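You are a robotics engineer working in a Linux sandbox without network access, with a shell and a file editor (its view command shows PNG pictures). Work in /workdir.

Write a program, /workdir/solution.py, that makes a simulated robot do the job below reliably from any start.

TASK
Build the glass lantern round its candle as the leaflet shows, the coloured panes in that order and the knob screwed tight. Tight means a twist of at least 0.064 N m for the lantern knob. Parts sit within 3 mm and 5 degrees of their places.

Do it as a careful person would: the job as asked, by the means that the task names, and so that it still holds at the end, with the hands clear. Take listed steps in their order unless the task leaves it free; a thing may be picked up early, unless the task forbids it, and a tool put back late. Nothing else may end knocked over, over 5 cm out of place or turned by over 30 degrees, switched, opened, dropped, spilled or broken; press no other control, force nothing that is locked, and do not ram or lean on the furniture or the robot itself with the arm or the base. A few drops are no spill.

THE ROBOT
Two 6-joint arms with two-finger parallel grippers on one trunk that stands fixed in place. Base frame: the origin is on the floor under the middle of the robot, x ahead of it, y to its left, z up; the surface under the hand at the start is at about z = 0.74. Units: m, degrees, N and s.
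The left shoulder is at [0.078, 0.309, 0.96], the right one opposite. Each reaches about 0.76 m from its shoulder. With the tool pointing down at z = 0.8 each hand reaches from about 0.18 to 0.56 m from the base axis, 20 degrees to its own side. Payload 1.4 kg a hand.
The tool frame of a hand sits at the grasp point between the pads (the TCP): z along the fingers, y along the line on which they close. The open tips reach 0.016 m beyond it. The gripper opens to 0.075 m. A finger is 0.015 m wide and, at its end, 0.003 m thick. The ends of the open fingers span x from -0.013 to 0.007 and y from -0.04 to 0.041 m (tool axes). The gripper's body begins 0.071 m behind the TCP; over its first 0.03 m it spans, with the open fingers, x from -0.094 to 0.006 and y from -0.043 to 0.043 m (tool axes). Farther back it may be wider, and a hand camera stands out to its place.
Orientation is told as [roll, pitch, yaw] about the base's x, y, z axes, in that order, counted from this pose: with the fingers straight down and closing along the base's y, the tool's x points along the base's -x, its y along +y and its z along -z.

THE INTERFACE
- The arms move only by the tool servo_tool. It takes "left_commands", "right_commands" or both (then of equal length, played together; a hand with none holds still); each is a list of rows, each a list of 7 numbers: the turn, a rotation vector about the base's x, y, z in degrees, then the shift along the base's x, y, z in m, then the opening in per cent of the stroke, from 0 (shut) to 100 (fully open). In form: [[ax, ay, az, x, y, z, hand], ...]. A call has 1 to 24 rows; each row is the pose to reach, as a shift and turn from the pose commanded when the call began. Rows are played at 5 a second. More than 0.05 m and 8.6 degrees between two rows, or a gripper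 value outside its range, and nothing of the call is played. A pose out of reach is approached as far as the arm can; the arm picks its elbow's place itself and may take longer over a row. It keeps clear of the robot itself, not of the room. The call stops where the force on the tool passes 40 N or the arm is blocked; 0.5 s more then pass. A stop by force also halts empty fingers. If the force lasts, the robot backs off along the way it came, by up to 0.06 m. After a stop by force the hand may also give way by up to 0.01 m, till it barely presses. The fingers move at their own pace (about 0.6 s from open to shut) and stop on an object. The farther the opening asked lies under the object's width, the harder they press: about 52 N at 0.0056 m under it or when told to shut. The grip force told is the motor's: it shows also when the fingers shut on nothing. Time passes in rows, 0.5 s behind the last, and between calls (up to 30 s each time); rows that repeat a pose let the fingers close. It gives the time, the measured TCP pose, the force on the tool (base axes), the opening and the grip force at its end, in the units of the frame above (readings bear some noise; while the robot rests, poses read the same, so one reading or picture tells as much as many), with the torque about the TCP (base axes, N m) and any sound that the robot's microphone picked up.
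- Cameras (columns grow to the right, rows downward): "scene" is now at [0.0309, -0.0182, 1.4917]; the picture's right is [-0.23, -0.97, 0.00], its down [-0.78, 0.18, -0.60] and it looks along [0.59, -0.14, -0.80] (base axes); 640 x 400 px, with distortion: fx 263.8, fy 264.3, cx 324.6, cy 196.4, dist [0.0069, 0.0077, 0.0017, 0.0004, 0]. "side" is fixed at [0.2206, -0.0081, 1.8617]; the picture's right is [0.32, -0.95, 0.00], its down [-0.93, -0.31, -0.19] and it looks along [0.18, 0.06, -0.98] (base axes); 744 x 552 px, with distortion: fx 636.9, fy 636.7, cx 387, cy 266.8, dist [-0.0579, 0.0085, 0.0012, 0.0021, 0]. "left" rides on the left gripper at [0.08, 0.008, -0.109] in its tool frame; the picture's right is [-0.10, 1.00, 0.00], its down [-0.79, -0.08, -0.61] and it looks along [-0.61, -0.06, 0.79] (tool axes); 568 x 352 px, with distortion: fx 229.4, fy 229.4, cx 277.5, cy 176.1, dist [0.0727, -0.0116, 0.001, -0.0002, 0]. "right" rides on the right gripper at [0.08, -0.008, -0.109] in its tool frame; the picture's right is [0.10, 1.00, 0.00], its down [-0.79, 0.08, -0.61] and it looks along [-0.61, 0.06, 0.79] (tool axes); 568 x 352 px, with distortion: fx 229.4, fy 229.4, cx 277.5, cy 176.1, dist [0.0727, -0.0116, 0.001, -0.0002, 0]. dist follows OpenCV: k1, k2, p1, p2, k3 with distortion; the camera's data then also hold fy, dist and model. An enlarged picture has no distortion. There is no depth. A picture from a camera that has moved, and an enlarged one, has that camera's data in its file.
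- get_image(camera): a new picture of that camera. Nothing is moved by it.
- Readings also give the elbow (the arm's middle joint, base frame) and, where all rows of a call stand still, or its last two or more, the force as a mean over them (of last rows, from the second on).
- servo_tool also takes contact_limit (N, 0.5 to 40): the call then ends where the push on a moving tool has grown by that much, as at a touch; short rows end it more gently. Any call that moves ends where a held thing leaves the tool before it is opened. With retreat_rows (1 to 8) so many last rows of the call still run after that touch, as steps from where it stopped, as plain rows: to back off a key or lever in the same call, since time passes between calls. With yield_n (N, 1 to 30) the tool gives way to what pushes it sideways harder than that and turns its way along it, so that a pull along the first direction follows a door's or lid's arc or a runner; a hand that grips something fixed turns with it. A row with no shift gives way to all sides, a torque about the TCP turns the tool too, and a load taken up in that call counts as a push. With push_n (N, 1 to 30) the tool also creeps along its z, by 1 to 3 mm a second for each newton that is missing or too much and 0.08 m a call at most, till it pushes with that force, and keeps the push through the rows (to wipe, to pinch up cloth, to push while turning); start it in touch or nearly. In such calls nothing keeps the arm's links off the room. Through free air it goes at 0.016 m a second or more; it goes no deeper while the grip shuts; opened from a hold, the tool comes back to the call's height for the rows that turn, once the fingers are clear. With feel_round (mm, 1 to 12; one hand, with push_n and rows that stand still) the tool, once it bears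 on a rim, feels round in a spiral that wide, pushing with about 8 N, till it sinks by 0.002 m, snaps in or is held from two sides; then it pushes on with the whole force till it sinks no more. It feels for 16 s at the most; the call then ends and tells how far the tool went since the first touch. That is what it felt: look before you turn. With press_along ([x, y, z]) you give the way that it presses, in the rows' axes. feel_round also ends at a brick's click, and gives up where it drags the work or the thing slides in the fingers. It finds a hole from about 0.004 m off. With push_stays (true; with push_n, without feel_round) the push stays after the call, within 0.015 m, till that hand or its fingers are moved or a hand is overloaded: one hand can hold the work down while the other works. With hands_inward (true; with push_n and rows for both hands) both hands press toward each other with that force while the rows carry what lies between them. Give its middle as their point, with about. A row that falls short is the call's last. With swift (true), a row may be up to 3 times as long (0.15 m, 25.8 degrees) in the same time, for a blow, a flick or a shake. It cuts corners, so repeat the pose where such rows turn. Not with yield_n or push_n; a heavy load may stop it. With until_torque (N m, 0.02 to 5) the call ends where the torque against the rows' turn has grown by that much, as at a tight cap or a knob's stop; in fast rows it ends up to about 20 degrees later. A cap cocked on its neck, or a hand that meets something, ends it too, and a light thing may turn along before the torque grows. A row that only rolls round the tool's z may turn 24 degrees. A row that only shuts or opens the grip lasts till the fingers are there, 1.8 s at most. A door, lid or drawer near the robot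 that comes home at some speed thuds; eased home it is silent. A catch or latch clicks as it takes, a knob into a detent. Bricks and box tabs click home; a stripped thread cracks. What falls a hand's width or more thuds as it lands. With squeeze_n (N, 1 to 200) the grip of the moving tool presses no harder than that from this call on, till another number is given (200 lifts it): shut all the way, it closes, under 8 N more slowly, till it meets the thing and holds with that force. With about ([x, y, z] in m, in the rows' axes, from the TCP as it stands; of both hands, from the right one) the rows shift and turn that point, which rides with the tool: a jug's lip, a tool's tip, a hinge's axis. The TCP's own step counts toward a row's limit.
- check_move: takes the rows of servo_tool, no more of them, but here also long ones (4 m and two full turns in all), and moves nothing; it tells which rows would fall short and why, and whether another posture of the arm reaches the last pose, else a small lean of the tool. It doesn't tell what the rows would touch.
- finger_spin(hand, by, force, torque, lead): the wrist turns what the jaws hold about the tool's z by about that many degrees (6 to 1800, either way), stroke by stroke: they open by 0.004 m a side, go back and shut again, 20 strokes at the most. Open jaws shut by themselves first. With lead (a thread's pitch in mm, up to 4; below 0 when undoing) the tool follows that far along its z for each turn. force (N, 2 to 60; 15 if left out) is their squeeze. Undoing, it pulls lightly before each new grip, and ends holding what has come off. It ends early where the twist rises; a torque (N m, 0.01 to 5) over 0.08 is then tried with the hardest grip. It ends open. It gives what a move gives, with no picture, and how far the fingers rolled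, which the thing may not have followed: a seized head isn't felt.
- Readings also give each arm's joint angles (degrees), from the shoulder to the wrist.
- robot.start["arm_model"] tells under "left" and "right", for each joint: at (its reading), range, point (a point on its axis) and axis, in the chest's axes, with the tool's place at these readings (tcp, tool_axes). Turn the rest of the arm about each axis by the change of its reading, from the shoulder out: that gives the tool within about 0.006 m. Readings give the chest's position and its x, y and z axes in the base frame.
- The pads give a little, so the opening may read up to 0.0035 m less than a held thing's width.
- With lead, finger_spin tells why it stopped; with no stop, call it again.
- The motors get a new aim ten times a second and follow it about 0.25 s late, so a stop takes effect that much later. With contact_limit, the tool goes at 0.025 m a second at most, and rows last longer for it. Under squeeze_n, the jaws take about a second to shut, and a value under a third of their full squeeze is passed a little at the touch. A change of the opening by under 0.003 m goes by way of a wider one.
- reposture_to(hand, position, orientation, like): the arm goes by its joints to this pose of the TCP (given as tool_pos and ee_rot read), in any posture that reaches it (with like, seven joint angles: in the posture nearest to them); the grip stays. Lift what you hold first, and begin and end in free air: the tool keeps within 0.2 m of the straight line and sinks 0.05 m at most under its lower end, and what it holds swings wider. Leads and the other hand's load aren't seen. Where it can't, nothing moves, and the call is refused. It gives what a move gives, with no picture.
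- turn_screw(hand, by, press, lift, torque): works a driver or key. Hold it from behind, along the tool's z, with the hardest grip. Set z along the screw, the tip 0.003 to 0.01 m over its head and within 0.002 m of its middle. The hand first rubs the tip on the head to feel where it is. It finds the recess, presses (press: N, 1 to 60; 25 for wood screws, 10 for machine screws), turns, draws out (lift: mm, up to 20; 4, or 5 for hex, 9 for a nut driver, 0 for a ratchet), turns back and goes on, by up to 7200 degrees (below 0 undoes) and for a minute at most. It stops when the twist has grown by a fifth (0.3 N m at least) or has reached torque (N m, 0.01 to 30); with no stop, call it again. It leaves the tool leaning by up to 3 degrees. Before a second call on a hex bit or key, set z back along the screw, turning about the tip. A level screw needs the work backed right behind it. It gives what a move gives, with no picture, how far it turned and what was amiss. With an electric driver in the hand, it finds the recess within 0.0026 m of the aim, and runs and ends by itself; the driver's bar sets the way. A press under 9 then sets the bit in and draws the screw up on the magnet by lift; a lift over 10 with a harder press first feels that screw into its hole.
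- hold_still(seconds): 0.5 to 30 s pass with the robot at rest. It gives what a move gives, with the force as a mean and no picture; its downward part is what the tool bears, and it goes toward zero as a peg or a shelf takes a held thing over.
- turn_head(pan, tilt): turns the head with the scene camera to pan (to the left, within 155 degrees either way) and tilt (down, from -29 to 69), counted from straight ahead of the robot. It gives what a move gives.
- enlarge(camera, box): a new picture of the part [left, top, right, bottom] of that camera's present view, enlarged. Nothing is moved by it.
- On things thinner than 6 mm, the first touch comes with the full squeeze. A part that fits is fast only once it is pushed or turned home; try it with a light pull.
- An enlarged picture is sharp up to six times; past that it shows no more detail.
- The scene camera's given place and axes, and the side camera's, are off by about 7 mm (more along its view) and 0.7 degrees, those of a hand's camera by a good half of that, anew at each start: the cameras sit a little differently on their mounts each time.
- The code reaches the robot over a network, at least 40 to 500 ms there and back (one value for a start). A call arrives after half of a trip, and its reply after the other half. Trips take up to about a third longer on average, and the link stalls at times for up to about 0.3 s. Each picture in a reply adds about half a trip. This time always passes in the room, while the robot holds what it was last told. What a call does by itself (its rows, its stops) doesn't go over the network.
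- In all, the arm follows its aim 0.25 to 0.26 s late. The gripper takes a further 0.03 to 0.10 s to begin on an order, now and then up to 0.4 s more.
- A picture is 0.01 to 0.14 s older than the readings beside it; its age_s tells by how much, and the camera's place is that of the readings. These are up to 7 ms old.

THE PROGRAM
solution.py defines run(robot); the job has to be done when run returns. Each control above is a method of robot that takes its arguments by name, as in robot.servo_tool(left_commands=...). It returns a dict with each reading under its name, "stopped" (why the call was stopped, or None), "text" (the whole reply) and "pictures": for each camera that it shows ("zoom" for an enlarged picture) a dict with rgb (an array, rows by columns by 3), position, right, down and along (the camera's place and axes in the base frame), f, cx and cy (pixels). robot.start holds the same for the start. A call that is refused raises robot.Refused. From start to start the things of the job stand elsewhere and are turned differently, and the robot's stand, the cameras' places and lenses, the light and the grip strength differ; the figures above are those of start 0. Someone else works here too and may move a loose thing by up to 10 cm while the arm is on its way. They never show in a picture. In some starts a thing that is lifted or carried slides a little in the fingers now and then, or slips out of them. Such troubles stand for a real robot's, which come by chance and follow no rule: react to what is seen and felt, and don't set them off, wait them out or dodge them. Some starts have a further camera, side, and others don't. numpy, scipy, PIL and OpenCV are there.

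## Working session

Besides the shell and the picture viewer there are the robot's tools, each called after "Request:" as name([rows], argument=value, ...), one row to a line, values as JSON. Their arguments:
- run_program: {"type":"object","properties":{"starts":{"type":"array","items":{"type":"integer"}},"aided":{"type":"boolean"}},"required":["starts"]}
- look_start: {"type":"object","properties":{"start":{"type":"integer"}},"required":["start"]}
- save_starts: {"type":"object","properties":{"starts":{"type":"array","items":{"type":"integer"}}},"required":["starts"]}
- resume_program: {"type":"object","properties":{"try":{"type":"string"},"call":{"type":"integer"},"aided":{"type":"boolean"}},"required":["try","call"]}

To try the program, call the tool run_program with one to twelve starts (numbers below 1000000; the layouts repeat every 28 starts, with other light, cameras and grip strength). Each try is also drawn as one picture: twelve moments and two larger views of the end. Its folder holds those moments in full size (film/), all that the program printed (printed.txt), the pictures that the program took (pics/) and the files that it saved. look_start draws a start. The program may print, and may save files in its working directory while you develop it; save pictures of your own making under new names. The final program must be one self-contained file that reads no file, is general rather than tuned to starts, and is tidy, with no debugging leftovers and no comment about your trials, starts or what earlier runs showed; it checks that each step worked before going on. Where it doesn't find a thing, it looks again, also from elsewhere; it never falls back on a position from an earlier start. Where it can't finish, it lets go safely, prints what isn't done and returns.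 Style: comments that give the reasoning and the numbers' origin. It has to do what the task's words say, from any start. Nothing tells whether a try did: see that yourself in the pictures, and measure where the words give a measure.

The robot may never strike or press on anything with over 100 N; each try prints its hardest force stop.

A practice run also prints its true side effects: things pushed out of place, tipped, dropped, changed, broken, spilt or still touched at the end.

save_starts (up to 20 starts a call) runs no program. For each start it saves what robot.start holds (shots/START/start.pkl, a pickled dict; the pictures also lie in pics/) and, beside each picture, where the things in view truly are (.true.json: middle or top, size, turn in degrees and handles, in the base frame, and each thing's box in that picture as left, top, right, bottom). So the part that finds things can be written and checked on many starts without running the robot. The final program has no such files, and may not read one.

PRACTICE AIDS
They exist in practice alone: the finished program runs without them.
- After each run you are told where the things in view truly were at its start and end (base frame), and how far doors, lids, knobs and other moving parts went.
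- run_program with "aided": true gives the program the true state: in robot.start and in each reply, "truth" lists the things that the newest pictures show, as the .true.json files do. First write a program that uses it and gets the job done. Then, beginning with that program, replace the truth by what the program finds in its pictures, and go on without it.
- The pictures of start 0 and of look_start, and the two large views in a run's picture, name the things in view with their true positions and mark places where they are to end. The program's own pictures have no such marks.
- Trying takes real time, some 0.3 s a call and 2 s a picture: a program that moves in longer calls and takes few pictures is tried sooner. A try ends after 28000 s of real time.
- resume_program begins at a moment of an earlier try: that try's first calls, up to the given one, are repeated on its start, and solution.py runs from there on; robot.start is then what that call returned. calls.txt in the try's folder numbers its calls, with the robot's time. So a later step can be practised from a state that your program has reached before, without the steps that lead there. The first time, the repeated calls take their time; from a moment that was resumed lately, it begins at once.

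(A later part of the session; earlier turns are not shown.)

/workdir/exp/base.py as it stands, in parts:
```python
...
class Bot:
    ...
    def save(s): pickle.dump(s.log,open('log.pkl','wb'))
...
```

```bash
cd /workdir && cat src/90_job.py | head -520
```

```text
# ---------------------------------------------------------------- the job

TIGHT = 0.064    # N m, as the task says


class Job(Planner):

    # ------------------------------------------------------------ taking and setting down

    def check_place(self, arm, part):
        """Looks at a part that is to be taken. In its sockets too little of it may
        show; then they tell where it is. A neighbour may hide it from the hand."""
        if part.on_host and self.entered(part):
            self.sight(part, [arm.hand])
        elif not (seen := self.look(arm.hand, [part])[0]):
            if seen is False or self.look("scene", [part])[0] is False:
                raise Trouble(f"the {part.name} is not where it was")

    def close_in(self, arm, part, grip):
        """Gets the open fingers round the part. Someone may move it at any time, so the last act is a look."""
        slack = spread(3, (2.5, 2, 2.5))
        for count in range(7):
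            self.check_place(arm, part)
            if norm(arm.miss(part.pose @ grip, np.eye(4), slack)[0]) < 1.2 + 0.2 * count:
                return
            arm.land(part.pose @ grip, np.eye(4), slack)
        raise Trouble(f"the fingers do not get round the {part.name}")

    def take(self, part, ease, arm, grip):
        if ease <= 0:
            raise Trouble(f"neither hand can take the {part.name} to its place")
        if not part.on_host:
            part.home = part.parent, part.value
        part.tries.append((arm, part.pose @ grip))
        self.park(arm.other)
        arm.opening = part.opening
        self.travel(arm, arm.posture(stand_off(part.pose @ grip)))
        part.unsettle(1, 1)
        self.check_place(arm, part)
        arm.glide(part.pose @ grip)
        self.close_in(arm, part, grip)
        arm.grip(0, squeeze_n=200)
        if not arm.holds(part):
            raise Trouble(f"the fingers missed the {part.name}")
        arm.load = part
        part.ride_on(arm)
        part.loosen(np.diag(spread(1, 1) ** 2))
        return arm

    def lift(self, arm, height):
        goal = shifted(arm.pose, height * UP)
        for _ in range(3):    # friction and the load take up part of the first try
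            if goal[2, 3] - arm.pose[2, 3] > 12 * MM:
                arm.pursue(goal, 8 * MM)

    def lift_clear(self, arm, part):
        if norm((self.goal(part)[0] - part.pose)[:2, 3]) < 30 * MM:
            self.lift(arm, part.depth + HOP - self.height(part))
        else:
            self.lift(arm, TABLE + 55 * MM - part.hull[:, 2].min())

    def carry(self, arm, part, T=None):
        """Takes the held part over its seat, or over T; returns that pose, turned as suits the hand best."""
        for camera in ("scene", arm.hand):
            self.look(camera, [part])
        self.park(arm.other)
        grip = inv(part.value)
        # The fingers' clearance is judged 3 mm higher, since the grip is only that near to the plan.
        ease = self.setting_ease(arm, part, shifted(grip, 3 * MM * UP)[None], T)[:, 0]
        if ease.max() <= -0.1:
            raise Trouble(f"the {part.name} is held so that its place is out of reach")
        poses, height = (part.target @ part.turns, part.depth) if T is None else (T @ part.turns, 0)
        T = poses[self.best_turn(arm, poses @ grip, ease)]
        self.travel(arm, arm.posture(shifted(T, (height + HEADROOM - 5 * MM) * UP) @ grip))
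        part.loosen(part.jolt() / 9)
        return T

    def lower(self, arm, part, T):
        """Lowers the part to T or until it stops. Each stall presses about 4 N harder."""
        tool, stalls = T @ inv(part.value), 0
        while (before := (arm.pose - tool)[2, 3]) > 2 * MM and stalls < 2:
            step = min(25 * MM, before + 2 * MM)
            arm.pursue(shifted(tool, (before - step) * UP))
            stalls += before - (arm.pose - tool)[2, 3] < step / 3
        if before > 15 * MM:    # less may be an unseen slide in the fingers
            raise Trouble(f"the {part.name} jams")

    def let_go(self, arm, part, host):
        arm.forget_spot()
        arm.glide(arm.pose)    # takes the strain off, or the hand would spring aside
        arm.load = None
        part.ride_on(host)
        arm.grip(part.opening)
        if host:    # it may sink the rest of the way, or stick
            sink = self.height(part) / 2
            part.value = part.value @ placed(0, 0, -sink)
            part.loosen(np.diag(spread(1, (1, 1, 1 + abs(sink) / MM)) ** 2))
        elif part.value[2, 2] < 0.5:    # on its side it may roll
            part.loosen(np.diag(spread(5, 5) ** 2))
        else:
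            part.reset(standing([spot_of(part)])[0], spread(0.05, 0.1))
            part.unsettle(2, 3)
        arm.glide(stand_off(arm.pose))

    def put_down(self, arm, part, T):
        T = self.carry(arm, part, T)
        self.look(arm.hand, [part])
        self.lower(arm, part, T)
        self.let_go(arm, part, None)
        if not self.look(arm.hand, [part])[0]:
            raise Trouble(f"the {part.name} is not where it was put")

    # ------------------------------------------------------------ fitting a part

    def goal(self, part):
        """The part's seat as its sockets really stand, and the things that bear them."""
        T, mouths = part.target, part.marks + part.depth * UP
        bearers = [part.host] + [other for other in self.parts if other.seated and other is not part]
        sockets = [(thing, point) for thing in bearers for point in apply(inv(T) @ thing.pose, thing.sockets)]
        guides, points = zip(*[min(sockets, key=lambda socket: norm(socket[1] - mouth)) for mouth in mouths])
        gaps = points - mouths
        yaw = np.cross(part.marks, gaps)[:, 2].sum() / ((part.marks ** 2).sum() + 1e-9)
        return T @ placed(*gaps.mean(0), yaw), list(guides)

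    def height(self, part):
        return (inv(self.goal(part)[0]) @ part.pose)[2, 3]

    def entered(self, part):
        """Whether the part is in its sockets, however little."""
        T = inv(self.goal(part)[0]) @ part.pose
        return (norm(T[:2, 3]) < 10 * MM and T[2, 2] > np.cos(10 * DEG)
                and T[2, 3] < part.depth - min(3 * MM, part.depth / 6))

    def sits(self, part):
        """Whether the part is right down in all its sockets. These are measured to about 3 mm,
        and one that is missed leaves it 9 mm off or more. Posts and panes are judged by their
        feet: they may lean until the roof gathers them."""
        gaps = apply(inv(part.likest(part.target, part.pose)) @ part.pose, part.marks) - part.marks
        return self.entered(part) and norm(gaps[:, :2], axis=1).max() < 8 * MM and gaps[:, 2].max() < 5 * MM

    def sight(self, part, cameras, strict=True):
        """Looks at the part and at what it goes into."""
        goal, guides = self.goal(part)
        things = list(dict.fromkeys([part.host.parent or part.host, *guides, part]))
        focus = np.r_[part.hull, apply(goal, part.shape.hull), part.host.hull]
        verdicts = np.array([self.look(camera, things, focus) for camera in cameras], object)
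        for thing, seen in ((part.host, verdicts[:, :-1]), (part, verdicts[:, -1])):
            if strict and False in seen and True not in seen:
                raise Trouble(f"the {thing.name} is not where it should be")
        if strict and part.host is self.roof:
            self.check_roof(self.entered)

    def check_roof(self, test):
        """The knob takes on its thread at a touch, and lifts the roof if the hand then rises."""
        self.roof.seated = test(self.roof)
        if not self.roof.seated:
            raise Trouble("the roof has come off its pins")

    def measure(self, arm, part):
        """Looks at the held part and its sockets, with the other hand from further
        places, until the doubt is well under the slack."""
        other = arm.other
        for count in range(3):
            self.sight(part, [arm.hand, "scene", other.hand])
            goal, guides = self.goal(part)
            to_tips = [goal[:3, :3] @ adjoint(pose(p=-tip))[3:] for tip in part.marks]
            doubts = np.array([A @ part.doubt(guide) @ A.T for A, guide in zip(to_tips, guides)])
            slack = goal[:3, :3].T / part.slack[3:, None]
            worst = np.sqrt(np.diagonal(slack @ doubts @ slack.T, 0, 1, 2).max())
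            mouths = apply(goal, part.marks + part.depth * UP)
            if worst < 0.6 or count == 2 or not self.watch(other, mouths, doubts, slack):
                break

    def hover(self, arm, part, offset, slack, tries):
        """Lands the part at the offset from the mouths of its sockets until it is within slack, or touches."""
        def aim():
            return self.goal(part)[0] @ pose(p=offset + part.depth * UP), part.value, slack

        for count in range(tries):
            arm.land(*aim())
            if self.height(part) < part.depth + 0.3 * MM:
                return
            if norm(arm.miss(*aim())[0]) < 1.3 + count / tries:
                self.sight(part, [arm.hand, "scene", arm.other.hand])
                if norm(arm.miss(*aim())[0]) < 1 + count / tries:
                    return

    def enter(self, arm, part):
        """Pecks at the sockets until the part goes in. A peck that misses presses with
        only 3 N, and shows as a part that has not sunk."""
        part.seat = inv(part.host.pose) @ self.carry(arm, part)
        part.host.unsettle(0.3, 0.5)
        self.sight(part, ["scene", arm.hand])
        # The first landing may be several millimetres out, so it stays well clear.
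        self.hover(arm, part, (HEADROOM - HOP) * UP, part.slack * [4, 4, 4, 4, 4, 1.5], 4)
        for attempt in range(12):
            self.measure(arm, part)
            # Should the aim be off by a steady amount, later tries go round about it.
            aside = circle(5)[2 * attempt % 5] * part.slack[3:5] * (attempt > 1)
            self.hover(arm, part, np.r_[aside, 4 * MM], part.slack, 8)
            arm.dip(13 * MM, part.value)
            if self.height(part) < part.depth + 2 * MM:    # a slide in the fingers reads like that too
                part.loosen(part.jolt() / 36)
                self.sight(part, [arm.hand, "scene", arm.other.hand], strict=False)
                if self.entered(part):
                    return
            arm.dip(-HOP, part.value)
            for thing in (part, *self.goal(part)[1]):
                thing.loosen(thing.jolt() / 100)
        raise Trouble(f"the {part.name} does not go in")

    def screw(self, arm, knob):
        """Turns the knob down stroke by stroke, with the hand swinging round it. The fingers are the
        torque limit: they slip at about 0.01 N m per newton of squeeze, so nothing is forced."""
        grip, facing = inv(knob.value), heading(knob.pose)
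        grip[:3, 3] += apply(knob.grips[0], PAD) - apply(grip, PAD)    # undoes any slide

        def tools(yaws, press=0):
            return np.array([placed(*knob.pose[:3, 3] - press * UP, facing + yaw) @ grip for yaw in yaws])

        def reach(limit):
            yaws = np.linspace(0, limit, 16)
            postures = arm.posture(tools(yaws))
            clear = ((arm.room(postures) > min(8 * DEG, arm.room(postures[0]) / 2))
                     & (self.clearance(arm, postures, STROKE) > 3 * MM))
            return yaws[np.cumprod(clear[1:]).sum()]

        def swing(start, stop, press=0):
            """Returns the twist that is felt at its end."""
            arm.follow(arm.posture(tools(np.linspace(start, stop, 30), press)), 24 * MM)
            return arm.reply[arm.hand + "_ft_torque"][2]

        def shut(squeeze):
            for _ in range(3):
                slack = spread(5, 3.5)
                if norm(arm.miss(tools([first])[0], np.eye(4), slack)[0]) > 1.5:
                    arm.land(tools([first])[0], np.eye(4), slack)
            arm.grip(0, squeeze_n=squeeze)
            if not arm.holds(knob):
                raise Trouble("the fingers missed the knob")

        self.park(arm.other)
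        first, last = reach(75 * DEG), reach(-75 * DEG)
        arm.load = None
        knob.ride_on(self.roof)
        arm.forget_spot()
        arm.grip(0, squeeze_n=10)
        swing(0, last, 2 * MM)    # the thread takes before the fingers first open
        twists, squeeze, end = [0, 0], 10, last
        for _ in range(int(3600 * DEG / max(first - last, 30 * DEG))):    # it needs six turns
            arm.grip(knob.opening + 8 * MM)
            friction = abs(swing(end, first))    # the joints' own share of the reading
            arm.learn(arm.posture(tools([first])[0]), 0.5)
            self.roof.unsettle(1, 2)
            knob.loosen(np.diag(spread(0.3, (0.1, 0.1, 0.7)) ** 2))
            self.sight(knob, [arm.hand, "scene"])
            if min(twists[-2:]) > 2 * TIGHT:
                swing(first, 0)
                if self.height(knob) > 2 * MM:
                    raise Trouble("the knob jams on its thread")
                print(f"The knob has taken a twist of {min(twists[-2:]):.2f} N m.")
                return
            down = self.height(knob) < 0.45 * MM or max(twists[-2:]) > TIGHT
            squeeze = min(max(squeeze + 3 * (twists[-1] < 2 * TIGHT), 26), 40) if down else 10
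            shut(squeeze)
            # Slipping pads creep off a tight knob, so the stroke that confirms it is short.
            end = max(last, first - 60 * DEG) if twists[-1] > 2 * TIGHT else last
            twists.append(swing(first, end, 2 * MM) - friction)
        raise Trouble("the knob does not get tight")

    def insert(self, arm, part):
        if not self.entered(part):
            self.enter(arm, part)
        part.seat = part.likest(part.seat, inv(part.host.pose) @ part.pose)
        if part is self.knob:
            self.screw(arm, part)
        else:
            self.lower(arm, part, shifted(part.target, part.short / 2 * UP))
        self.let_go(arm, part, part.host)
        part.host.unsettle(0.3, 0.5)
        self.sight(part, self.cameras)
        if not self.sits(part):
            raise Trouble(f"the {part.name} does not sit right")
        if part is self.knob:
            self.check_roof(self.sits)

    def put_back(self, arm, part):
        """Returns the held part to where it was taken from, or else to a free spot."""
        host, T = part.home
        if host is None:
            spots = [] if part in self.slender else [T] * self.vacant(part, T) + [*self.free_spots(part)]
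            spots += [*self.free_spots(part, slant=90)]
            grip = inv(part.value)[None]
            self.put_down(arm, part, next((T for T in spots if self.setting_ease(arm, part, grip, T).max() > 0), T))
            return
        meant = part.host, part.seat, part.depth
        part.host, part.seat, part.depth = host, T, host.sockets[0, 2] - T[2, 3]
        try:
            self.insert(arm, part)
        finally:
            part.host, part.seat, part.depth = meant

    # ------------------------------------------------------------ making room

    def move(self, part, T):
        arm = self.take(part, *self.plan(part, T))
        self.lift(arm, 35 * MM)
        self.put_down(arm, part, T)
        part.tries.clear()

    def set_aside(self, part, way, least):
        """Moves the part to a better spot on the table, if there is one with more than the least ease."""
        ease, T = self.plan_aside(part, way)
        if ease > least:
            self.move(part, T)
        return ease > least

    def set_upright(self, part):
        if part.fallen:
            for T in self.righting(part):
                self.move(part, T)

    def shift_base(self, way):
        """Draws the base along the way, lifting a little so as not to add to its friction."""
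        base = self.base
        arm = self.take(base, *self.handle(way))
        smooth = (np.r_[way[2:], way[-1:]] + way[1:] + way[:-1]) / 3
        for k, T in enumerate(standing([*smooth, *[way[-1]] * 6])):
            if k > len(smooth) and norm((T - base.pose)[:2, 3]) < 3 * MM:
                break
            arm.pursue(shifted(T, 1 * MM * UP) @ inv(base.value), 4 * MM)
            base.loosen(np.diag(spread(1, 1) ** 2))
            if self.look(arm.hand, [base])[0] is False:
                raise Trouble("the base does not follow the hand")
        self.let_go(arm, base, None)
        if not any([self.look(camera, [base])[0] for camera in (arm.hand, "scene")]):
            raise Trouble("the base is not where it was put")

    def make_room(self):
        """Moves the empty base to where the hands reach over all its sides."""
        self.share_out_corners()
        self.share_out_sides(0)
        for enough in (EASY, EASY / 2, EASY / 2):    # a move may end worse than planned
            way, met = self.plan_station(enough)
            if way is None or not all(self.set_aside(part, way, 0) for part in met):
                return
            self.shift_base(way)
            self.share_out_corners()

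    def fetch_nearer(self, part):
        """Sets a loose part elsewhere if it would be hard to fit from where it stands when its turn comes."""
        with self.supposing():
            self.build_in_thought(self.parts[:self.parts.index(part)], 1)
            ease = self.plan(part)[0]
        if part.parent is None and not part.fallen and part not in self.slender and ease < EASY / 3:
            self.set_aside(part, [spot_of(self.base)], max(2 * ease, 0))

    # ------------------------------------------------------------ when things go wrong

    def draw_back(self, arm):
        """Takes the hand out of whatever it was doing."""
        part = arm.load
        if part is self.base:
            self.let_go(arm, part, None)
        elif part:
            self.lift_clear(arm, part)
        elif arm.pose[2, 3] < TABLE + 0.3:
            arm.forget_spot()
            arm.glide(arm.pose)
            arm.grip(arm.opening or arm.width + 18 * MM)
            for T in (stand_off(arm.pose), shifted(stand_off(arm.pose), 50 * MM * UP)):
                if arm.room(arm.posture(T)) > 0 and self.clearance(arm, arm.joints[None], arm.opening) < 30 * MM:
                    arm.glide(T)

    def lies_at(self, part, parent, T, within):
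        """Whether the part is seen in that place. Its seat is not taken on one camera's word."""
        part.parent, part.known = parent, True
        part.reset(T, spread(0.5, 0.5))
        if parent is None:
            return not part.fallen and self.identify(part, "scene", [T], self.SURE)
        part.loosen(part.jolt())
        return (self.look("scene", [part])[0] and norm((inv(T) @ part.value)[:2, 3]) < within
                and (not part.on_host or self.inspect(part, "scene")))

    def locate(self, part):
        """Finds a part that has been handled: where it was last seen, fallen back, in its seat, or anywhere."""
        if not (part.known and self.lies_at(part, part.parent, part.value, np.inf)
                or self.lies_at(part, *part.home, 4 * MM) or self.lies_at(part, part.host, part.seat, 4 * MM)):
            self.search(part, fallen=True)
            if self.entered(part):
                part.ride_on(part.host)

    def recover(self):
        """Gets the hands clear and finds out anew how things stand."""
        for arm in self.arms.values():
            if arm.load and not arm.holds(arm.load):
                arm.load.ride_on(None)
                arm.load.known, arm.load = arm.load is self.base, None
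            self.draw_back(arm)
        lost = self.review()
        for thing in lost:    # before the arms sweep past it, if it shows
            if thing not in self.slender:
                self.find(thing, "scene", self.SURE)
        # A hand with a part makes way only if it must: what falls off the table is gone.
        self.park_all([arm for arm in self.arms.values() if not (arm.load and all(thing.known for thing in lost))])
        lost = self.review()
        handled = [part for part in self.parts if part.home and not part.seated and not part.held]
        for thing in lost:
            if thing not in handled:
                self.search(thing, fallen=thing in self.parts)
        for part in handled:
            self.locate(part)
            part.seated = part is not self.knob and self.sits(part)

    def free_hands(self, but=()):
        for arm in self.arms.values():
            if arm.load and arm.load not in but:
                self.put_back(arm, arm.load)

    # ------------------------------------------------------------ the steps

    def fit_part(self, part):
        if self.review():
            raise Trouble("something has been moved")
        if not part.held:
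            for other in self.undone:    # a later part, too, may lie in the way
                self.set_upright(other)
            if part is self.cup and part.parent is None:
                self.make_room()
            if part is self.posts[0]:    # the posts may bar the way to it
                self.fetch_nearer(self.knob)
            if part is self.panes[0] and part.parent is not self.base:
                self.share_out_sides(self.best_ring()[1])
            self.fetch_nearer(part)
            arm = self.take(part, *self.plan(part))
            if part is not self.knob or not self.entered(part):    # on its thread it would lift the roof
                self.lift_clear(arm, part)
        self.insert(part.parent, part)
        part.seated = True

    @property
    def undone(self):
        return [part for part in self.parts if not part.seated]

    def persist(self):
        """Fits part after part, and tries again where that fails. After two tries with one grip, it takes
        another. The cup is always put back, since the base can only be moved while it is empty."""
        setbacks, shaken = Counter(), False
        while self.undone:
            part = self.undone[0]
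            try:
                if shaken:
                    self.recover()
                    self.free_hands(but=[due for due in self.undone[:1] if setbacks[due] % 2 and due is not self.cup])
                else:
                    self.fit_part(part)
                shaken = False
            except self.mishaps as trouble:
                print(f"At the {part.name}: {trouble}.")
                setbacks[part], shaken = setbacks[part] + 1, True
                part.merits *= self.random.uniform(0.95, 1.05, len(part.merits))
                if setbacks[part] == 10:
                    raise Trouble(f"the {part.name} could not be fitted") from trouble

    def build(self):
        self.mishaps = Trouble, self.robot.Refused, np.linalg.LinAlgError
        try:
            try:
                self.survey()
            except self.mishaps:
                self.survey()
            self.persist()
        except self.mishaps as trouble:
            print(f"Giving up: {trouble}.")
            with suppress(*self.mishaps):
                if any(arm.load for arm in self.arms.values()):
                    self.recover()
                    self.free_hands()
        for arm in self.arms.values():
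            with suppress(*self.mishaps):
                self.draw_back(arm)
        with suppress(*self.mishaps):
            self.park_all(self.arms.values())
        names = ", ".join(part.name for part in self.undone)
        print(f"Not fitted: {names}." if names else "The lantern is built and its knob is tight.")


def run(robot):
    Job(robot).build()
```

```bash
cd /workdir && sed -n 573,600p runs/041_start2801/calls.txt | tr '\n' ';'; echo; ls runs/041_start2801/pics | grep png | sed -n '360,420p' | tr '\n' ' '; echo; cat runs/041_start14006/printed.txt; awk '$4!="enlarge"' runs/041_start14006/calls.txt | head -60 | tr '\n' ';'
```

```text
573 1145.4 s servo_tool;574 1145.9 s enlarge;575 1146.8 s enlarge;576 1147.8 s enlarge;577 1153.6 s servo_tool;578 1154.1 s enlarge;579 1157.5 s servo_tool;580 1157.9 s enlarge;581 1163.9 s servo_tool;582 1164.4 s enlarge;583 1170.3 s servo_tool;584 1170.7 s enlarge;585 1173.0 s servo_tool;586 1176.1 s servo_tool;587 1176.6 s enlarge;588 1177.3 s enlarge;589 1183.3 s servo_tool;590 1185.0 s servo_tool;591 1186.3 s servo_tool;592 1186.8 s enlarge;593 1187.6 s enlarge;594 1188.4 s enlarge;595 1189.2 s enlarge;596 1190.0 s enlarge;597 1196.1 s servo_tool;598 1198.0 s servo_tool;599 1199.2 s reposture_to;600 1199.7 s enlarge;
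326_zoom.png 329_zoom.png 330_zoom.png 331_zoom.png 334_zoom.png 335_zoom.png 336_zoom.png 338_zoom.png 339_zoom.png 340_zoom.png 343_zoom.png 344_zoom.png 345_zoom.png 347_zoom.png 348_zoom.png 349_zoom.png 351_zoom.png 352_zoom.png 353_zoom.png 358_zoom.png 359_zoom.png 360_zoom.png 361_zoom.png 362_zoom.png 363_zoom.png 367_zoom.png 369_zoom.png 372_zoom.png 373_zoom.png 375_zoom.png 376_zoom.png 378_zoom.png 379_zoom.png 382_zoom.png 383_zoom.png 384_zoom.png 385_zoom.png 388_zoom.png 389_zoom.png 391_zoom.png 392_zoom.png 397_zoom.png 398_zoom.png 399_zoom.png 402_zoom.png 404_zoom.png 408_zoom.png 409_zoom.png 411_zoom.png 412_zoom.png 414_zoom.png 415_zoom.png 417_zoom.png 418_zoom.png 419_zoom.png 420_zoom.png 424_zoom.png 425_zoom.png 426_zoom.png 428_zoom.png 429_zoom.png 
At the cup: the right arm stopped in row 6 (right hand): the held thing left the tool; the commanded pose is now the measured one.
At the candle: something has been moved.
The knob has taken a twist of 0.29 N m.
The lantern is built and its knob is tight.
1 3.4 s servo_tool;2 4.2 s reposture_to;3 9.4 s servo_tool;4 10.2 s reposture_to;24 19.2 s servo_tool;26 22.2 s servo_tool;28 26.6 s servo_tool;30 32.2 s servo_tool;31 33.6 s servo_tool;32 39.1 s servo_tool;33 39.9 s servo_tool;35 43.1 s servo_tool;37 47.9 s servo_tool;39 52.7 s servo_tool;41 60.9 s servo_tool;42 62.7 s servo_tool;44 65.7 s servo_tool;46 67.4 s servo_tool;47 69.4 s servo_tool;49 72.2 s servo_tool;51 75.2 s servo_tool;53 78.1 s servo_tool;55 80.7 s servo_tool;57 83.3 s servo_tool;59 85.7 s servo_tool;61 88.2 s servo_tool;63 90.6 s servo_tool;65 93.3 s servo_tool;67 95.6 s servo_tool;69 97.6 s servo_tool;71 99.6 s servo_tool;73 101.6 s servo_tool;74 102.8 s servo_tool;75 103.8 s servo_tool;76 106.6 s servo_tool;88 114.5 s servo_tool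;89 117.1 s servo_tool;90 117.9 s reposture_to;95 125.0 s servo_tool;97 127.9 s servo_tool;99 129.6 s servo_tool;100 132.4 s servo_tool;103 138.3 s servo_tool;106 143.7 s servo_tool;109 149.5 s servo_tool;114 155.5 s servo_tool;115 159.9 s servo_tool;118 164.7 s servo_tool;119 169.1 s servo_tool;122 171.7 s servo_tool;125 173.7 s servo_tool;126 175.7 s servo_tool;127 177.1 s servo_tool;128 178.1 s servo_tool;129 180.6 s servo_tool;135 183.4 s servo_tool;136 184.2 s servo_tool;137 187.0 s servo_tool;144 193.6 s servo_tool;145 196.6 s servo_tool;
```

```bash
cd /workdir && for d in runs/041_*; do echo "== $d"; head -4 $d/printed.txt; cmp $d/solution.py solution.py; done
```

```text
== runs/041_start140015
The knob has taken a twist of 0.25 N m.
The lantern is built and its knob is tight.
== runs/041_start14006
At the cup: the right arm stopped in row 6 (right hand): the held thing left the tool; the commanded pose is now the measured one.
At the candle: something has been moved.
The knob has taken a twist of 0.29 N m.
The lantern is built and its knob is tight.
== runs/041_start280016
The knob has taken a twist of 0.13 N m.
The lantern is built and its knob is tight.
== runs/041_start28007
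The knob has taken a twist of 0.27 N m.
The lantern is built and its knob is tight.
== runs/041_start2801
At the candle: something has been moved.
At the knob: the right arm stopped in row 19 (right hand): the held thing left the tool; the commanded pose is now the measured one.
At the knob: neither hand can take the knob to its place.
At the knob: neither hand can take the knob to its place.
== runs/041_start560017
The knob has taken a twist of 0.14 N m.
The lantern is built and its knob is tight.
== runs/041_start56009
The knob has taken a twist of 0.26 N m.
The lantern is built and its knob is tight.
== runs/041_start5603
The knob has taken a twist of 0.22 N m.
The lantern is built and its knob is tight.
== runs/041_start84012
The knob has taken a twist of 0.35 N m.
The lantern is built and its knob is tight.
== runs/041_start8404
The knob has taken a twist of 0.26 N m.
The lantern is built and its knob is tight.
```

```bash
cd /workdir && python3 - <<'E'
from PIL import Image, ImageDraw
import glob,os
def sheet(items,out):
    W,H=420,300
    im=Image.new('RGB',(W*3,H*((len(items)+2)//3)))
    for k,(d,n) in enumerate(items):
        f=sorted(glob.glob(f'runs/{d}/pics/{n:03d}_*.png'))
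        if not f: print('none',d,n); continue
        p=Image.open(f[0]).convert('RGB'); p.thumbnail((W,H))
        im.paste(p,(W*(k%3),H*(k//3))); ImageDraw.Draw(im).text((W*(k%3)+4,H*(k//3)+4),f'{d} {n}',fill=(255,255,0))
    im.save(out)
a='041_start2801'; b='041_start14006'
sheet([(a,584),(a,587),(a,588),(a,592),(a,593),(a,596),(b,68),(b,70),(b,72),(b,77),(b,123),(b,124)],'/tmp/slips.png')
E
```

```text
none 041_start2801 584
none 041_start2801 587
none 041_start2801 588
none 041_start2801 596
none 041_start14006 72
none 041_start14006 77
none 041_start14006 123
none 041_start14006 124
```

View /tmp/slips.png

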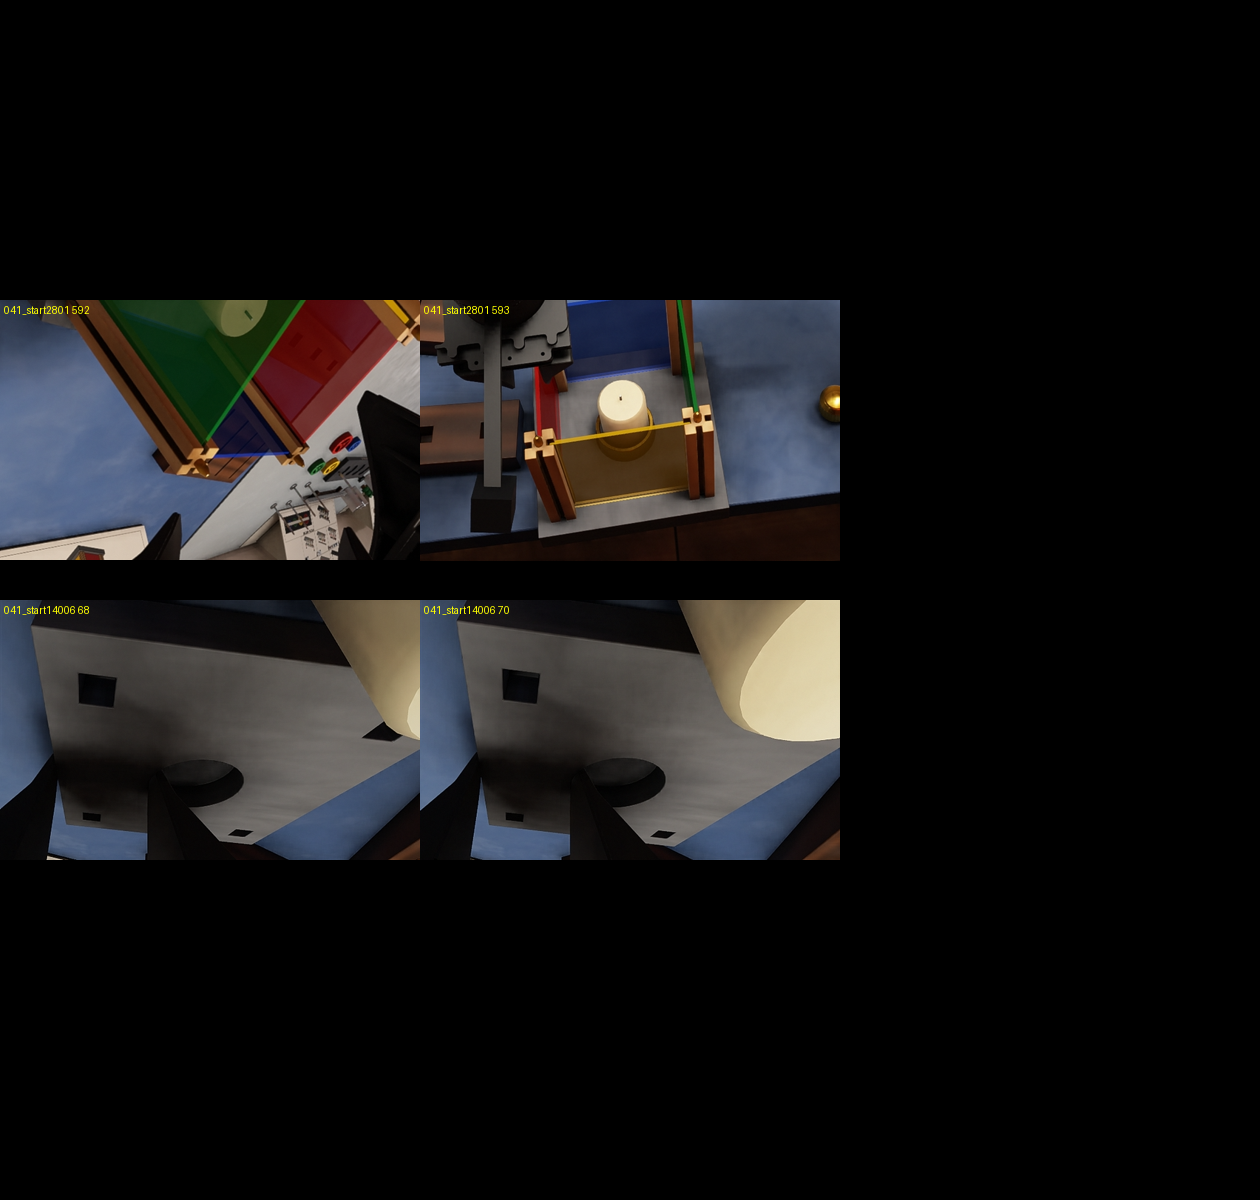

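View /workdir/runs/041_start14006/film.png

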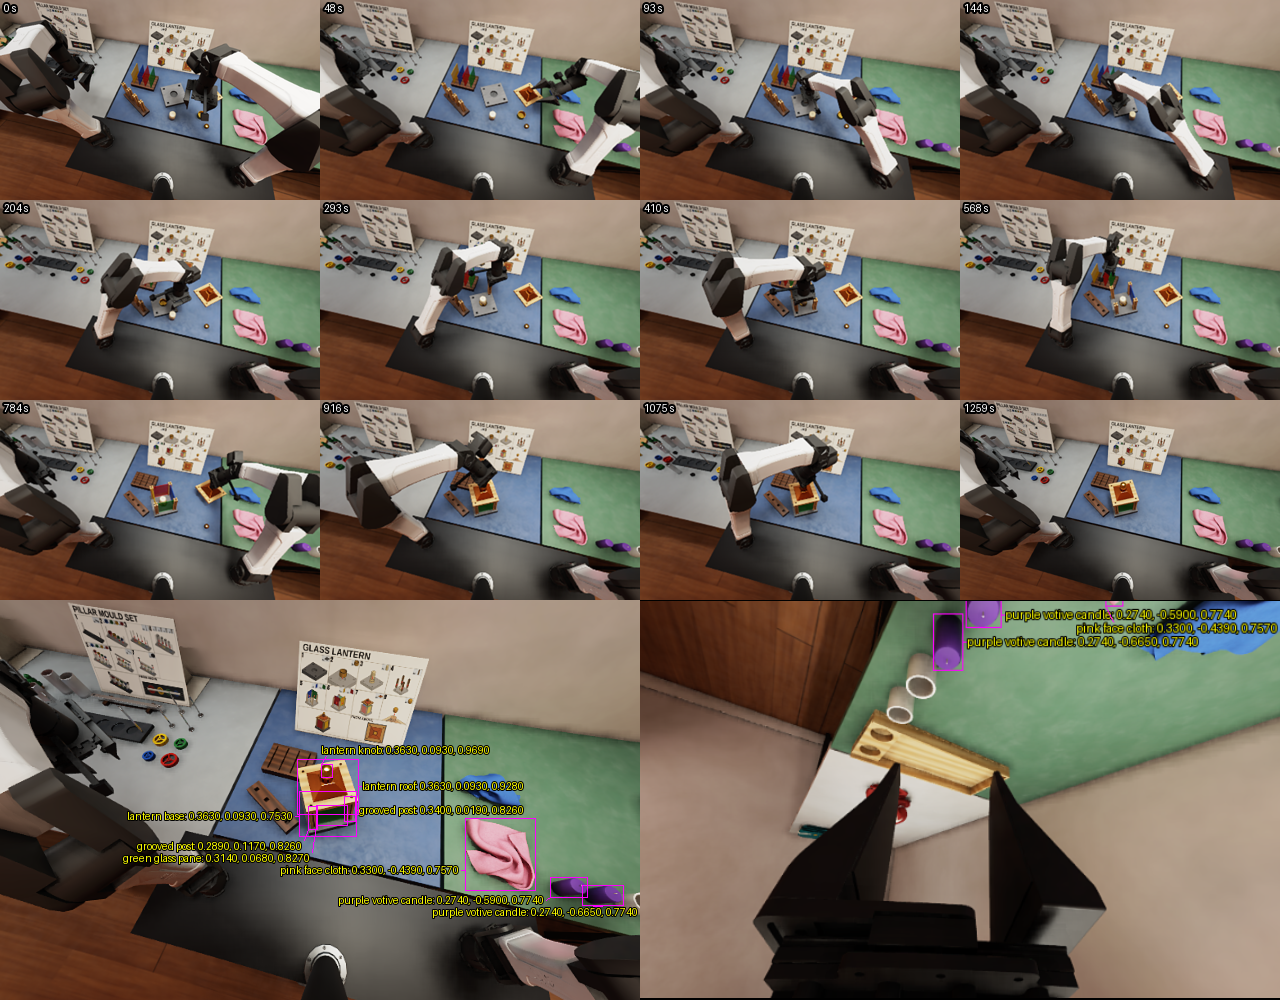

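```bash
cd /workdir && cat > dev/bycall.py <<'E'
import sys,glob
from PIL import Image, ImageDraw
def pics(d):
    calls=[int(l.split()[0]) for l in open(f'runs/{d}/calls.txt') if l.split()[-1]=='enlarge']
    fs=sorted(glob.glob(f'runs/{d}/pics/*_zoom.png'),key=lambda f:int(f.split('/')[-1].split('_')[0]))
    print(d,len(calls),len(fs))
    return dict(zip(calls,fs))
def sheet(items,out):
    W,H=420,270
    im=Image.new('RGB',(W*3,H*((len(items)+2)//3)))
    P={d:pics(d) for d in {d for d,_ in items}}
    for k,(d,n) in enumerate(items):
        if n not in P[d]: print('none',d,n); continue
        p=Image.open(P[d][n]).convert('RGB'); p.thumbnail((W,H))
        im.paste(p,(W*(k%3),H*(k//3))); ImageDraw.Draw(im).text((W*(k%3)+4,H*(k//3)+4),f'{d} call {n}',fill=(255,255,0))
    im.save(out)
if __name__=='__main__':
    sheet([(a.split(':')[0],int(n)) for a in sys.argv[2:] for n in a.split(':')[1].split(',')],sys.argv[1])
E
python3 dev/bycall.py /tmp/slips.png 041_start2801:584,587,588,592,593,596 041_start14006:70,72,77,78,79,80
```

```text
041_start2801 829 829
041_start14006 366 366
```

View /tmp/slips.png

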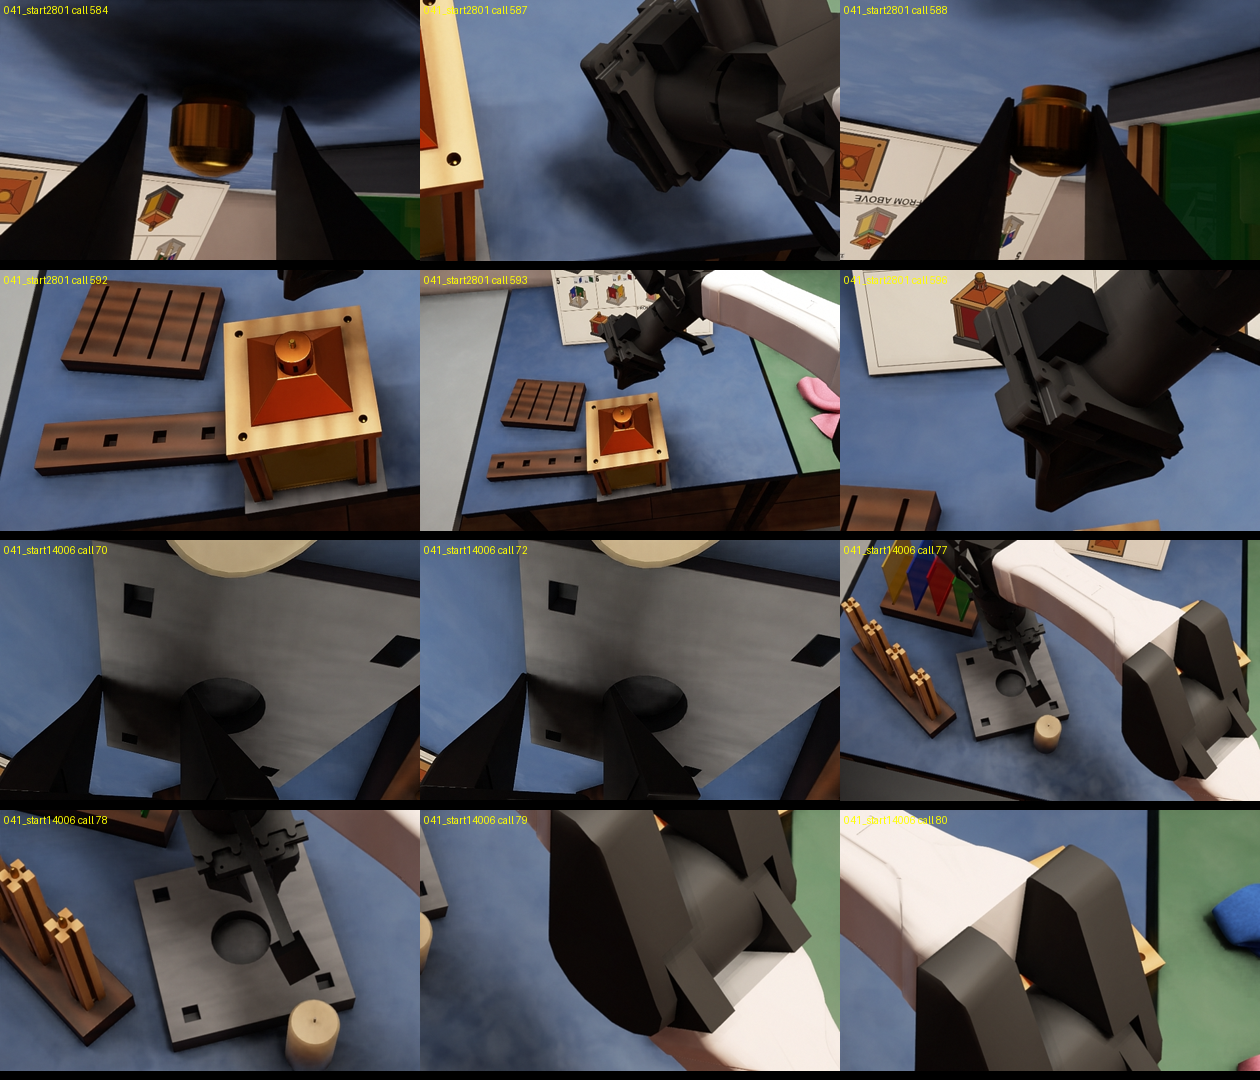

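```bash
cd /workdir && cat src/80_plan.py
```

```text
# ---------------------------------------------------------------- planning
# A hand keeps its tilt from taking a part to seating it, and reaches little at the
# height of the posts' tops. "Ease" is 1 with room all round and under 0 where it can't.

EASY = 0.65
SPOT_SCALE = np.array([1, 1, 0.1])    # of x, y and yaw: the base's corners go 0.1 m per radian
# Of links and fingers in the grip, before it and lifted. Only the grip is met to a millimetre.
AMPLE_GAPS = np.array([[14, 3.5], [14, 12], [14, 12]]) * MM
HEADROOM = 38 * MM                    # over a socket's mouth, for the hops


def stand_off(tool):
    """Where the open fingers are clear of the part that they hold at that pose."""
    return shifted(tool @ pose(p=(0, 0, -20 * MM)), 40 * MM * UP)


def standing(spots):
    """Poses on the table for rows of x, y and yaw."""
    spots = np.asarray(spots)
    T = np.tile(placed(0, 0, TABLE), (len(spots), 1, 1))
    T[:, :3, :3], T[:, :2, 3] = Rotation.from_rotvec(np.outer(spots[:, 2], UP)).as_matrix(), spots[:, :2]
    return T


def spot_of(thing):
    return np.r_[thing.pose[:2, 3], heading(thing.pose)]


class Planner(Kit):
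    @contextmanager
    def supposing(self):
        """Inside, the things may be put anywhere in thought."""
        real = [(thing, dict(vars(thing))) for thing in self.things]
        yield
        for thing, state in real:
            vars(thing).update(state)

    def ease(self, arm, tools, opening, lift):
        """How well the hand gets to each of the tool poses, and from there lift higher."""
        postures = arm.posture(np.stack([tools, stand_off(tools), shifted(tools, UP * lift)], -3))
        ease = np.minimum(arm.room(postures).min(-1) / (15 * DEG), 1)
        reached = ease > 0
        if reached.any():
            gaps = self.gaps(arm, postures[reached].reshape(-1, 6), opening, alone=True).reshape(-1, 3, 2)
            share = ((gaps - [0, 1 * MM]) / AMPLE_GAPS).min((1, 2))
            ease[reached] *= np.sign(share) * np.abs(share).clip(0, 1) ** 0.5
        return ease

    def setting_ease(self, arm, part, grips, T=None):
        """The ease of setting the part in its seat, or down at T, for each of its turns and each grip."""
        if T is not None:
            return self.ease(arm, (T @ part.turns)[:, None] @ grips, part.opening, HEADROOM)
        tools = (shifted(part.target, part.short * UP) @ part.turns)[:, None] @ grips
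        ease = self.ease(arm, tools, part.opening, part.depth + HEADROOM)
        if part is self.knob:    # it must go on clockwise from there, by 60 degrees or better 120
            onward = np.minimum.accumulate([np.roll(ease, k, 0) for k in range(9)])
            ease = np.where(onward[4] > 0, onward[4:].clip(0).mean(0), -1)
        return ease

    def best_turn(self, arm, tools, ease):
        """Among equally easy tool poses, the one with the straightest wrist."""
        return np.argmax(ease - 0.05 * np.nan_to_num(norm(arm.posture(tools)[:, 4:], axis=1)))

    def plan(self, part, T=None):
        """The ease, arm and grip with which the part is best taken to its seat, or to T."""
        usable, options = part.rescue == part.fallen, []
        grips, merits = part.grips[usable], part.merits[usable]
        for arm in self.arms.values():
            tools = (part.pose @ part.turns)[:, None] @ grips
            take = self.ease(arm, tools, part.opening, 50 * MM)
            for tried in [tool for other, tool in part.tries if other is arm]:    # what has failed gives way
                take[(tools * tried)[..., :3, :3].sum((2, 3)) > 1 + 2 * np.cos(25 * DEG)] *= 0.7
            both = take.max(0)
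            can = both > 0
            with self.supposing():
                part.known = False    # by then it has left its old place
                both[can] = np.minimum(both[can], self.setting_ease(arm, part, grips[can], T).max(0))
            g = np.argmax(both * merits)
            grip = part.turns[self.best_turn(arm, tools[:, g], take[:, g])] @ grips[g]
            options.append((both[g] * merits[g], arm, grip))
        return best_of(options)

    def share_out_corners(self):
        """The far corners come first, so that no hand has to reach over a standing
        post, and each gets the post that is best taken there."""
        seats = [placed(x * MM, y * MM, (BASE_TOP - TENON) * MM) for x, y in rectangle(PITCH)]
        hand = min(SIDE, key=lambda hand: norm(self.post_holder.pose[:3, 3] - shoulder(hand)))
        seats.sort(key=lambda seat: -norm((self.base.pose @ seat)[:3, 3] - shoulder(hand)))
        for k, seat in enumerate(seats):
            for post in self.posts[k:]:
                post.seat = seat
            self.posts[k:] = sorted(self.posts[k:], key=lambda post: -self.plan(post)[0])

    def share_out_sides(self, first):
        """The base looks alike from all four sides, so the leaflet's ring may begin at any."""
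        for pane in self.panes:
            side = first + PANES_FROM_ABOVE.index(pane.shape.colour)
            pane.seat = placed(0, 0, 0, side * np.pi / 2) @ placed(0, PITCH / 2 * MM, BASE_TOP * MM)

    def build_in_thought(self, parts, least):
        """Seats the parts in turn and gives the ease of the hardest, if that is over least."""
        ease = 1
        for part in parts:
            if ease > least:
                ease = min(ease, self.plan(part)[0])
            part.parent, part.value = part.host, part.seat
        return ease

    def best_ring(self, least=0):
        """The ease of the hardest pane, and the side where the ring begins for that."""
        options = []
        for first in range(4):
            with self.supposing():
                self.share_out_sides(first)
                options.append((self.build_in_thought(self.panes, least), first))
            least = max(least, options[-1][0])
        return best_of(options)

    def outlook(self, T, least):
        """The ease of the hardest of the large parts with the base at T, if that is over least."""
        with self.supposing():
            self.base.value, self.knob.known = T, False
            self.build_in_thought(self.parts[:6], 1)
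            ease = self.best_ring(least)[0]
            return min(ease, self.plan(self.roof)[0]) if ease > least else ease

    def elbow_room(self, part, spots, others, slant=0):
        """The gap between the part at each of the spots and each of the other things."""
        footprint = np.unique(apply(part.shape.slanted(slant), part.shape.hull)[:, :2].round(3), axis=0)
        rim = carried(standing(spots), at_height(footprint / MM, 8))
        gaps = [thing.shape.distance(apply(inv(thing.pose), rim)) for thing in others]
        return np.min(gaps + [self.on_table(rim) + 10 * MM], 2)

    def stations(self, movable):
        """Ways along which the base can slide, first to where a hand best reaches over all its
        sides; each with those of the movable things that stand in it."""
        steps = np.mgrid[-26:5, -16:19, -10:11].reshape(3, -1).T * 10 * MM
        steps = steps[np.argsort(norm(steps, axis=1))]
        spots = spot_of(self.base) + steps / SPOT_SCALE
        fixed = [thing for thing in self.things if thing.parent is None and thing not in [self.base, *movable]]
        gaps = self.elbow_room(self.base, spots, fixed).min(0)
        free = gaps >= min(6 * MM, gaps[0])
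        spots, tree = spots[free], KDTree(steps[free])
        met = self.elbow_room(self.base, spots, movable)[:-1] < 10 * MM
        toll = 1 + (12 * MM / gaps[free].clip(3 * MM)) ** 2 + 3 * met.sum(0)
        graph = tree.sparse_distance_matrix(tree, 18 * MM, output_type="coo_matrix").multiply(toll)
        lengths, before = dijkstra(graph, indices=0, return_predecessors=True)
        arm = min(self.arms.values(), key=lambda arm: norm(self.pane_holder.pose[:3, 3] - shoulder(arm.hand)))
        room = np.full(len(spots), 20 * DEG)
        grips = [grip_at((20, 0, 103), tilt) for tilt in range(30, 71, 10)]    # a few middling ones do for ranking
        for pane in self.panes:
            tools = standing(spots)[:, None, None] @ (pane.seat @ pane.turns)[:, None] @ grips
            both = [arm.room(arm.posture(shifted(tools, UP * z))) for z in (0, pane.depth + HEADROOM)]
            room = np.minimum(room, np.min(both, 0).max((1, 2)))
        merit = room - 0.5 * norm(spots[:, :2] - shoulder(arm.hand)[:2], axis=1) - 0.3 * lengths
        for _ in range(40):
            way = [merit.argmax()]
            if np.isfinite(merit.max()):
                while way[0]:
                    way.insert(0, before[way[0]])
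                yield spots[way], [thing for thing, hit in zip(movable, met[:, way].any(1)) if hit]
            merit[norm((spots - spots[way[-1]]) * SPOT_SCALE, axis=1) < 22 * MM] = -np.inf

    def handle(self, way):
        """The ease, arm and grip with which the base is best drawn along the way."""
        base, options = self.base, []
        upright = ~base.rescue & (base.grips[:, 2, 2] < -np.cos(36 * DEG))    # else no finger fits in the recess
        grips = (base.turns[:, None] @ base.grips[upright]).reshape(-1, 4, 4)
        with self.supposing():
            base.known = False
            for arm in self.arms.values():
                tools = standing([*way[::3], way[-1]])[:, None] @ grips
                ease = self.ease(arm, tools, base.opening, HOP).min(0)
                ease *= np.tile(base.merits[upright], len(base.turns))
                g = self.best_turn(arm, base.pose @ grips, ease)
                options.append((ease[g], arm, grips[g]))
        return best_of(options)

    def can_slide(self, way, met):
        with self.supposing():
            for part in met:
                ease, part.value = self.plan_aside(part, way)
                if ease < EASY / 2:
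                    return False
            return self.handle(way)[0] > EASY / 3

    def plan_station(self, enough):
        """The way along which the base is best moved, unless the ease is enough as it stands, and what must
        first get out of that way. A move has to gain a tenth, and as much again for each thing set aside."""
        best, choice = max(self.outlook(self.base.pose, 0), 0), (None, [])
        for way, met in self.stations([self.cup, self.candle, self.knob]) if best < enough else ():
            if best > EASY:
                break
            worth = 0.9 ** (1 + len(met))
            ease = worth * self.outlook(standing(way)[-1], best / worth)
            if ease > best and self.can_slide(way, met):
                best, choice = ease, (way, met)
        return choice

    def neighbours(self, part):
        return [thing for thing in self.things if thing.parent is None and thing is not part]

    def vacant(self, part, T):
        """Whether the part can stand on the table at T."""
        gap = self.elbow_room(part, [[*T[:2, 3], heading(T)]], self.neighbours(part)).min()
        return bool(T[2, 2] > np.cos(10 * DEG) and gap > 3 * MM)

    def free_spots(self, part, way=(), slant=0):
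        """Poses on the table, off the base's way, where the part has room at that slant; near and roomy ones first."""
        here = spot_of(part)
        yaws = np.arange(0, 360, 30) * DEG if slant else here[2:]
        spots = np.array([*product(np.arange(0.25, 0.62, 0.02), np.arange(-0.46, 0.46, 0.02), yaws)])
        gaps = self.elbow_room(part, spots, self.neighbours(part), slant).min(0)
        with self.supposing():
            for spot in way:
                self.base.value = standing([spot])[0]
                gaps = np.minimum(gaps, self.elbow_room(part, spots, [self.base], slant)[0])
        order = np.argsort(norm((spots - here)[:, :2], axis=1) - 8 * np.minimum(gaps, 45 * MM))
        return standing(spots[order[gaps[order] > 18 * MM]]) @ part.shape.slanted(slant)

    def plan_aside(self, part, way):
        """The ease and the pose of a free spot to which the part can be taken now, and from
        which it can be taken to its seat in its turn, once the base has gone the way."""
        best = 0, None
        for T in self.free_spots(part, way):
            with self.supposing():
                self.base.value, part.value = standing(way)[-1], T
                self.build_in_thought(self.parts[:self.parts.index(part)], 1)
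                later = self.plan(part)[0]
            if later > best[0]:
                best = best_of([best, (min(later, self.plan(part, T)[0]), T)])
            if best[0] > 0.8 * EASY:
                break
        return best

    def righting(self, part):
        """Move by move, the poses on the table that bring a fallen part upright. A hand tips it by about a quarter
        turn, so it may have to be laid down on the way. Posts and panes end where they can go to their seats."""
        def eases(T):
            with self.supposing():
                part.value = part.target if T is None else T
                return [self.setting_ease(arm, part, part.grips[part.rescue], T).max(0) for arm in self.arms.values()]

        ends = [None] if part in self.slender else [*self.free_spots(part)[:144:12]]
        slants = [90, 90, 90, 180 if part.value[2, 2] < -0.5 else 90]    # upside down only if it rests so
        poses = ends + [T for slant in slants
                        for T in self.random.permutation(self.free_spots(part, slant=slant)[:1200])[:20]]
        if not ends:
            return
        table = np.array([eases(T) for T in poses])
        moves = np.minimum(table[:, None], table).max((2, 3))    # the ease from each pose to each
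        onward = [np.arange(len(poses)) < len(ends)]             # and to an end, in no, one or two moves
        for _ in range(2):
            onward.append(np.minimum(moves, onward[-1]).max(1))
        for _ in range(4):    # one move to spare, since it may roll
            first = np.minimum(table, eases(part.pose)).max((1, 2))
            # A further move has to double the ease; among equals the nearer end comes first.
            ease = (np.minimum(first, onward).round(2) / [[1], [2], [4]]).max(0)
            if not part.fallen or ease.max() <= 0 or poses[ease.argmax()] is None:
                return
            yield poses[ease.argmax()]
```

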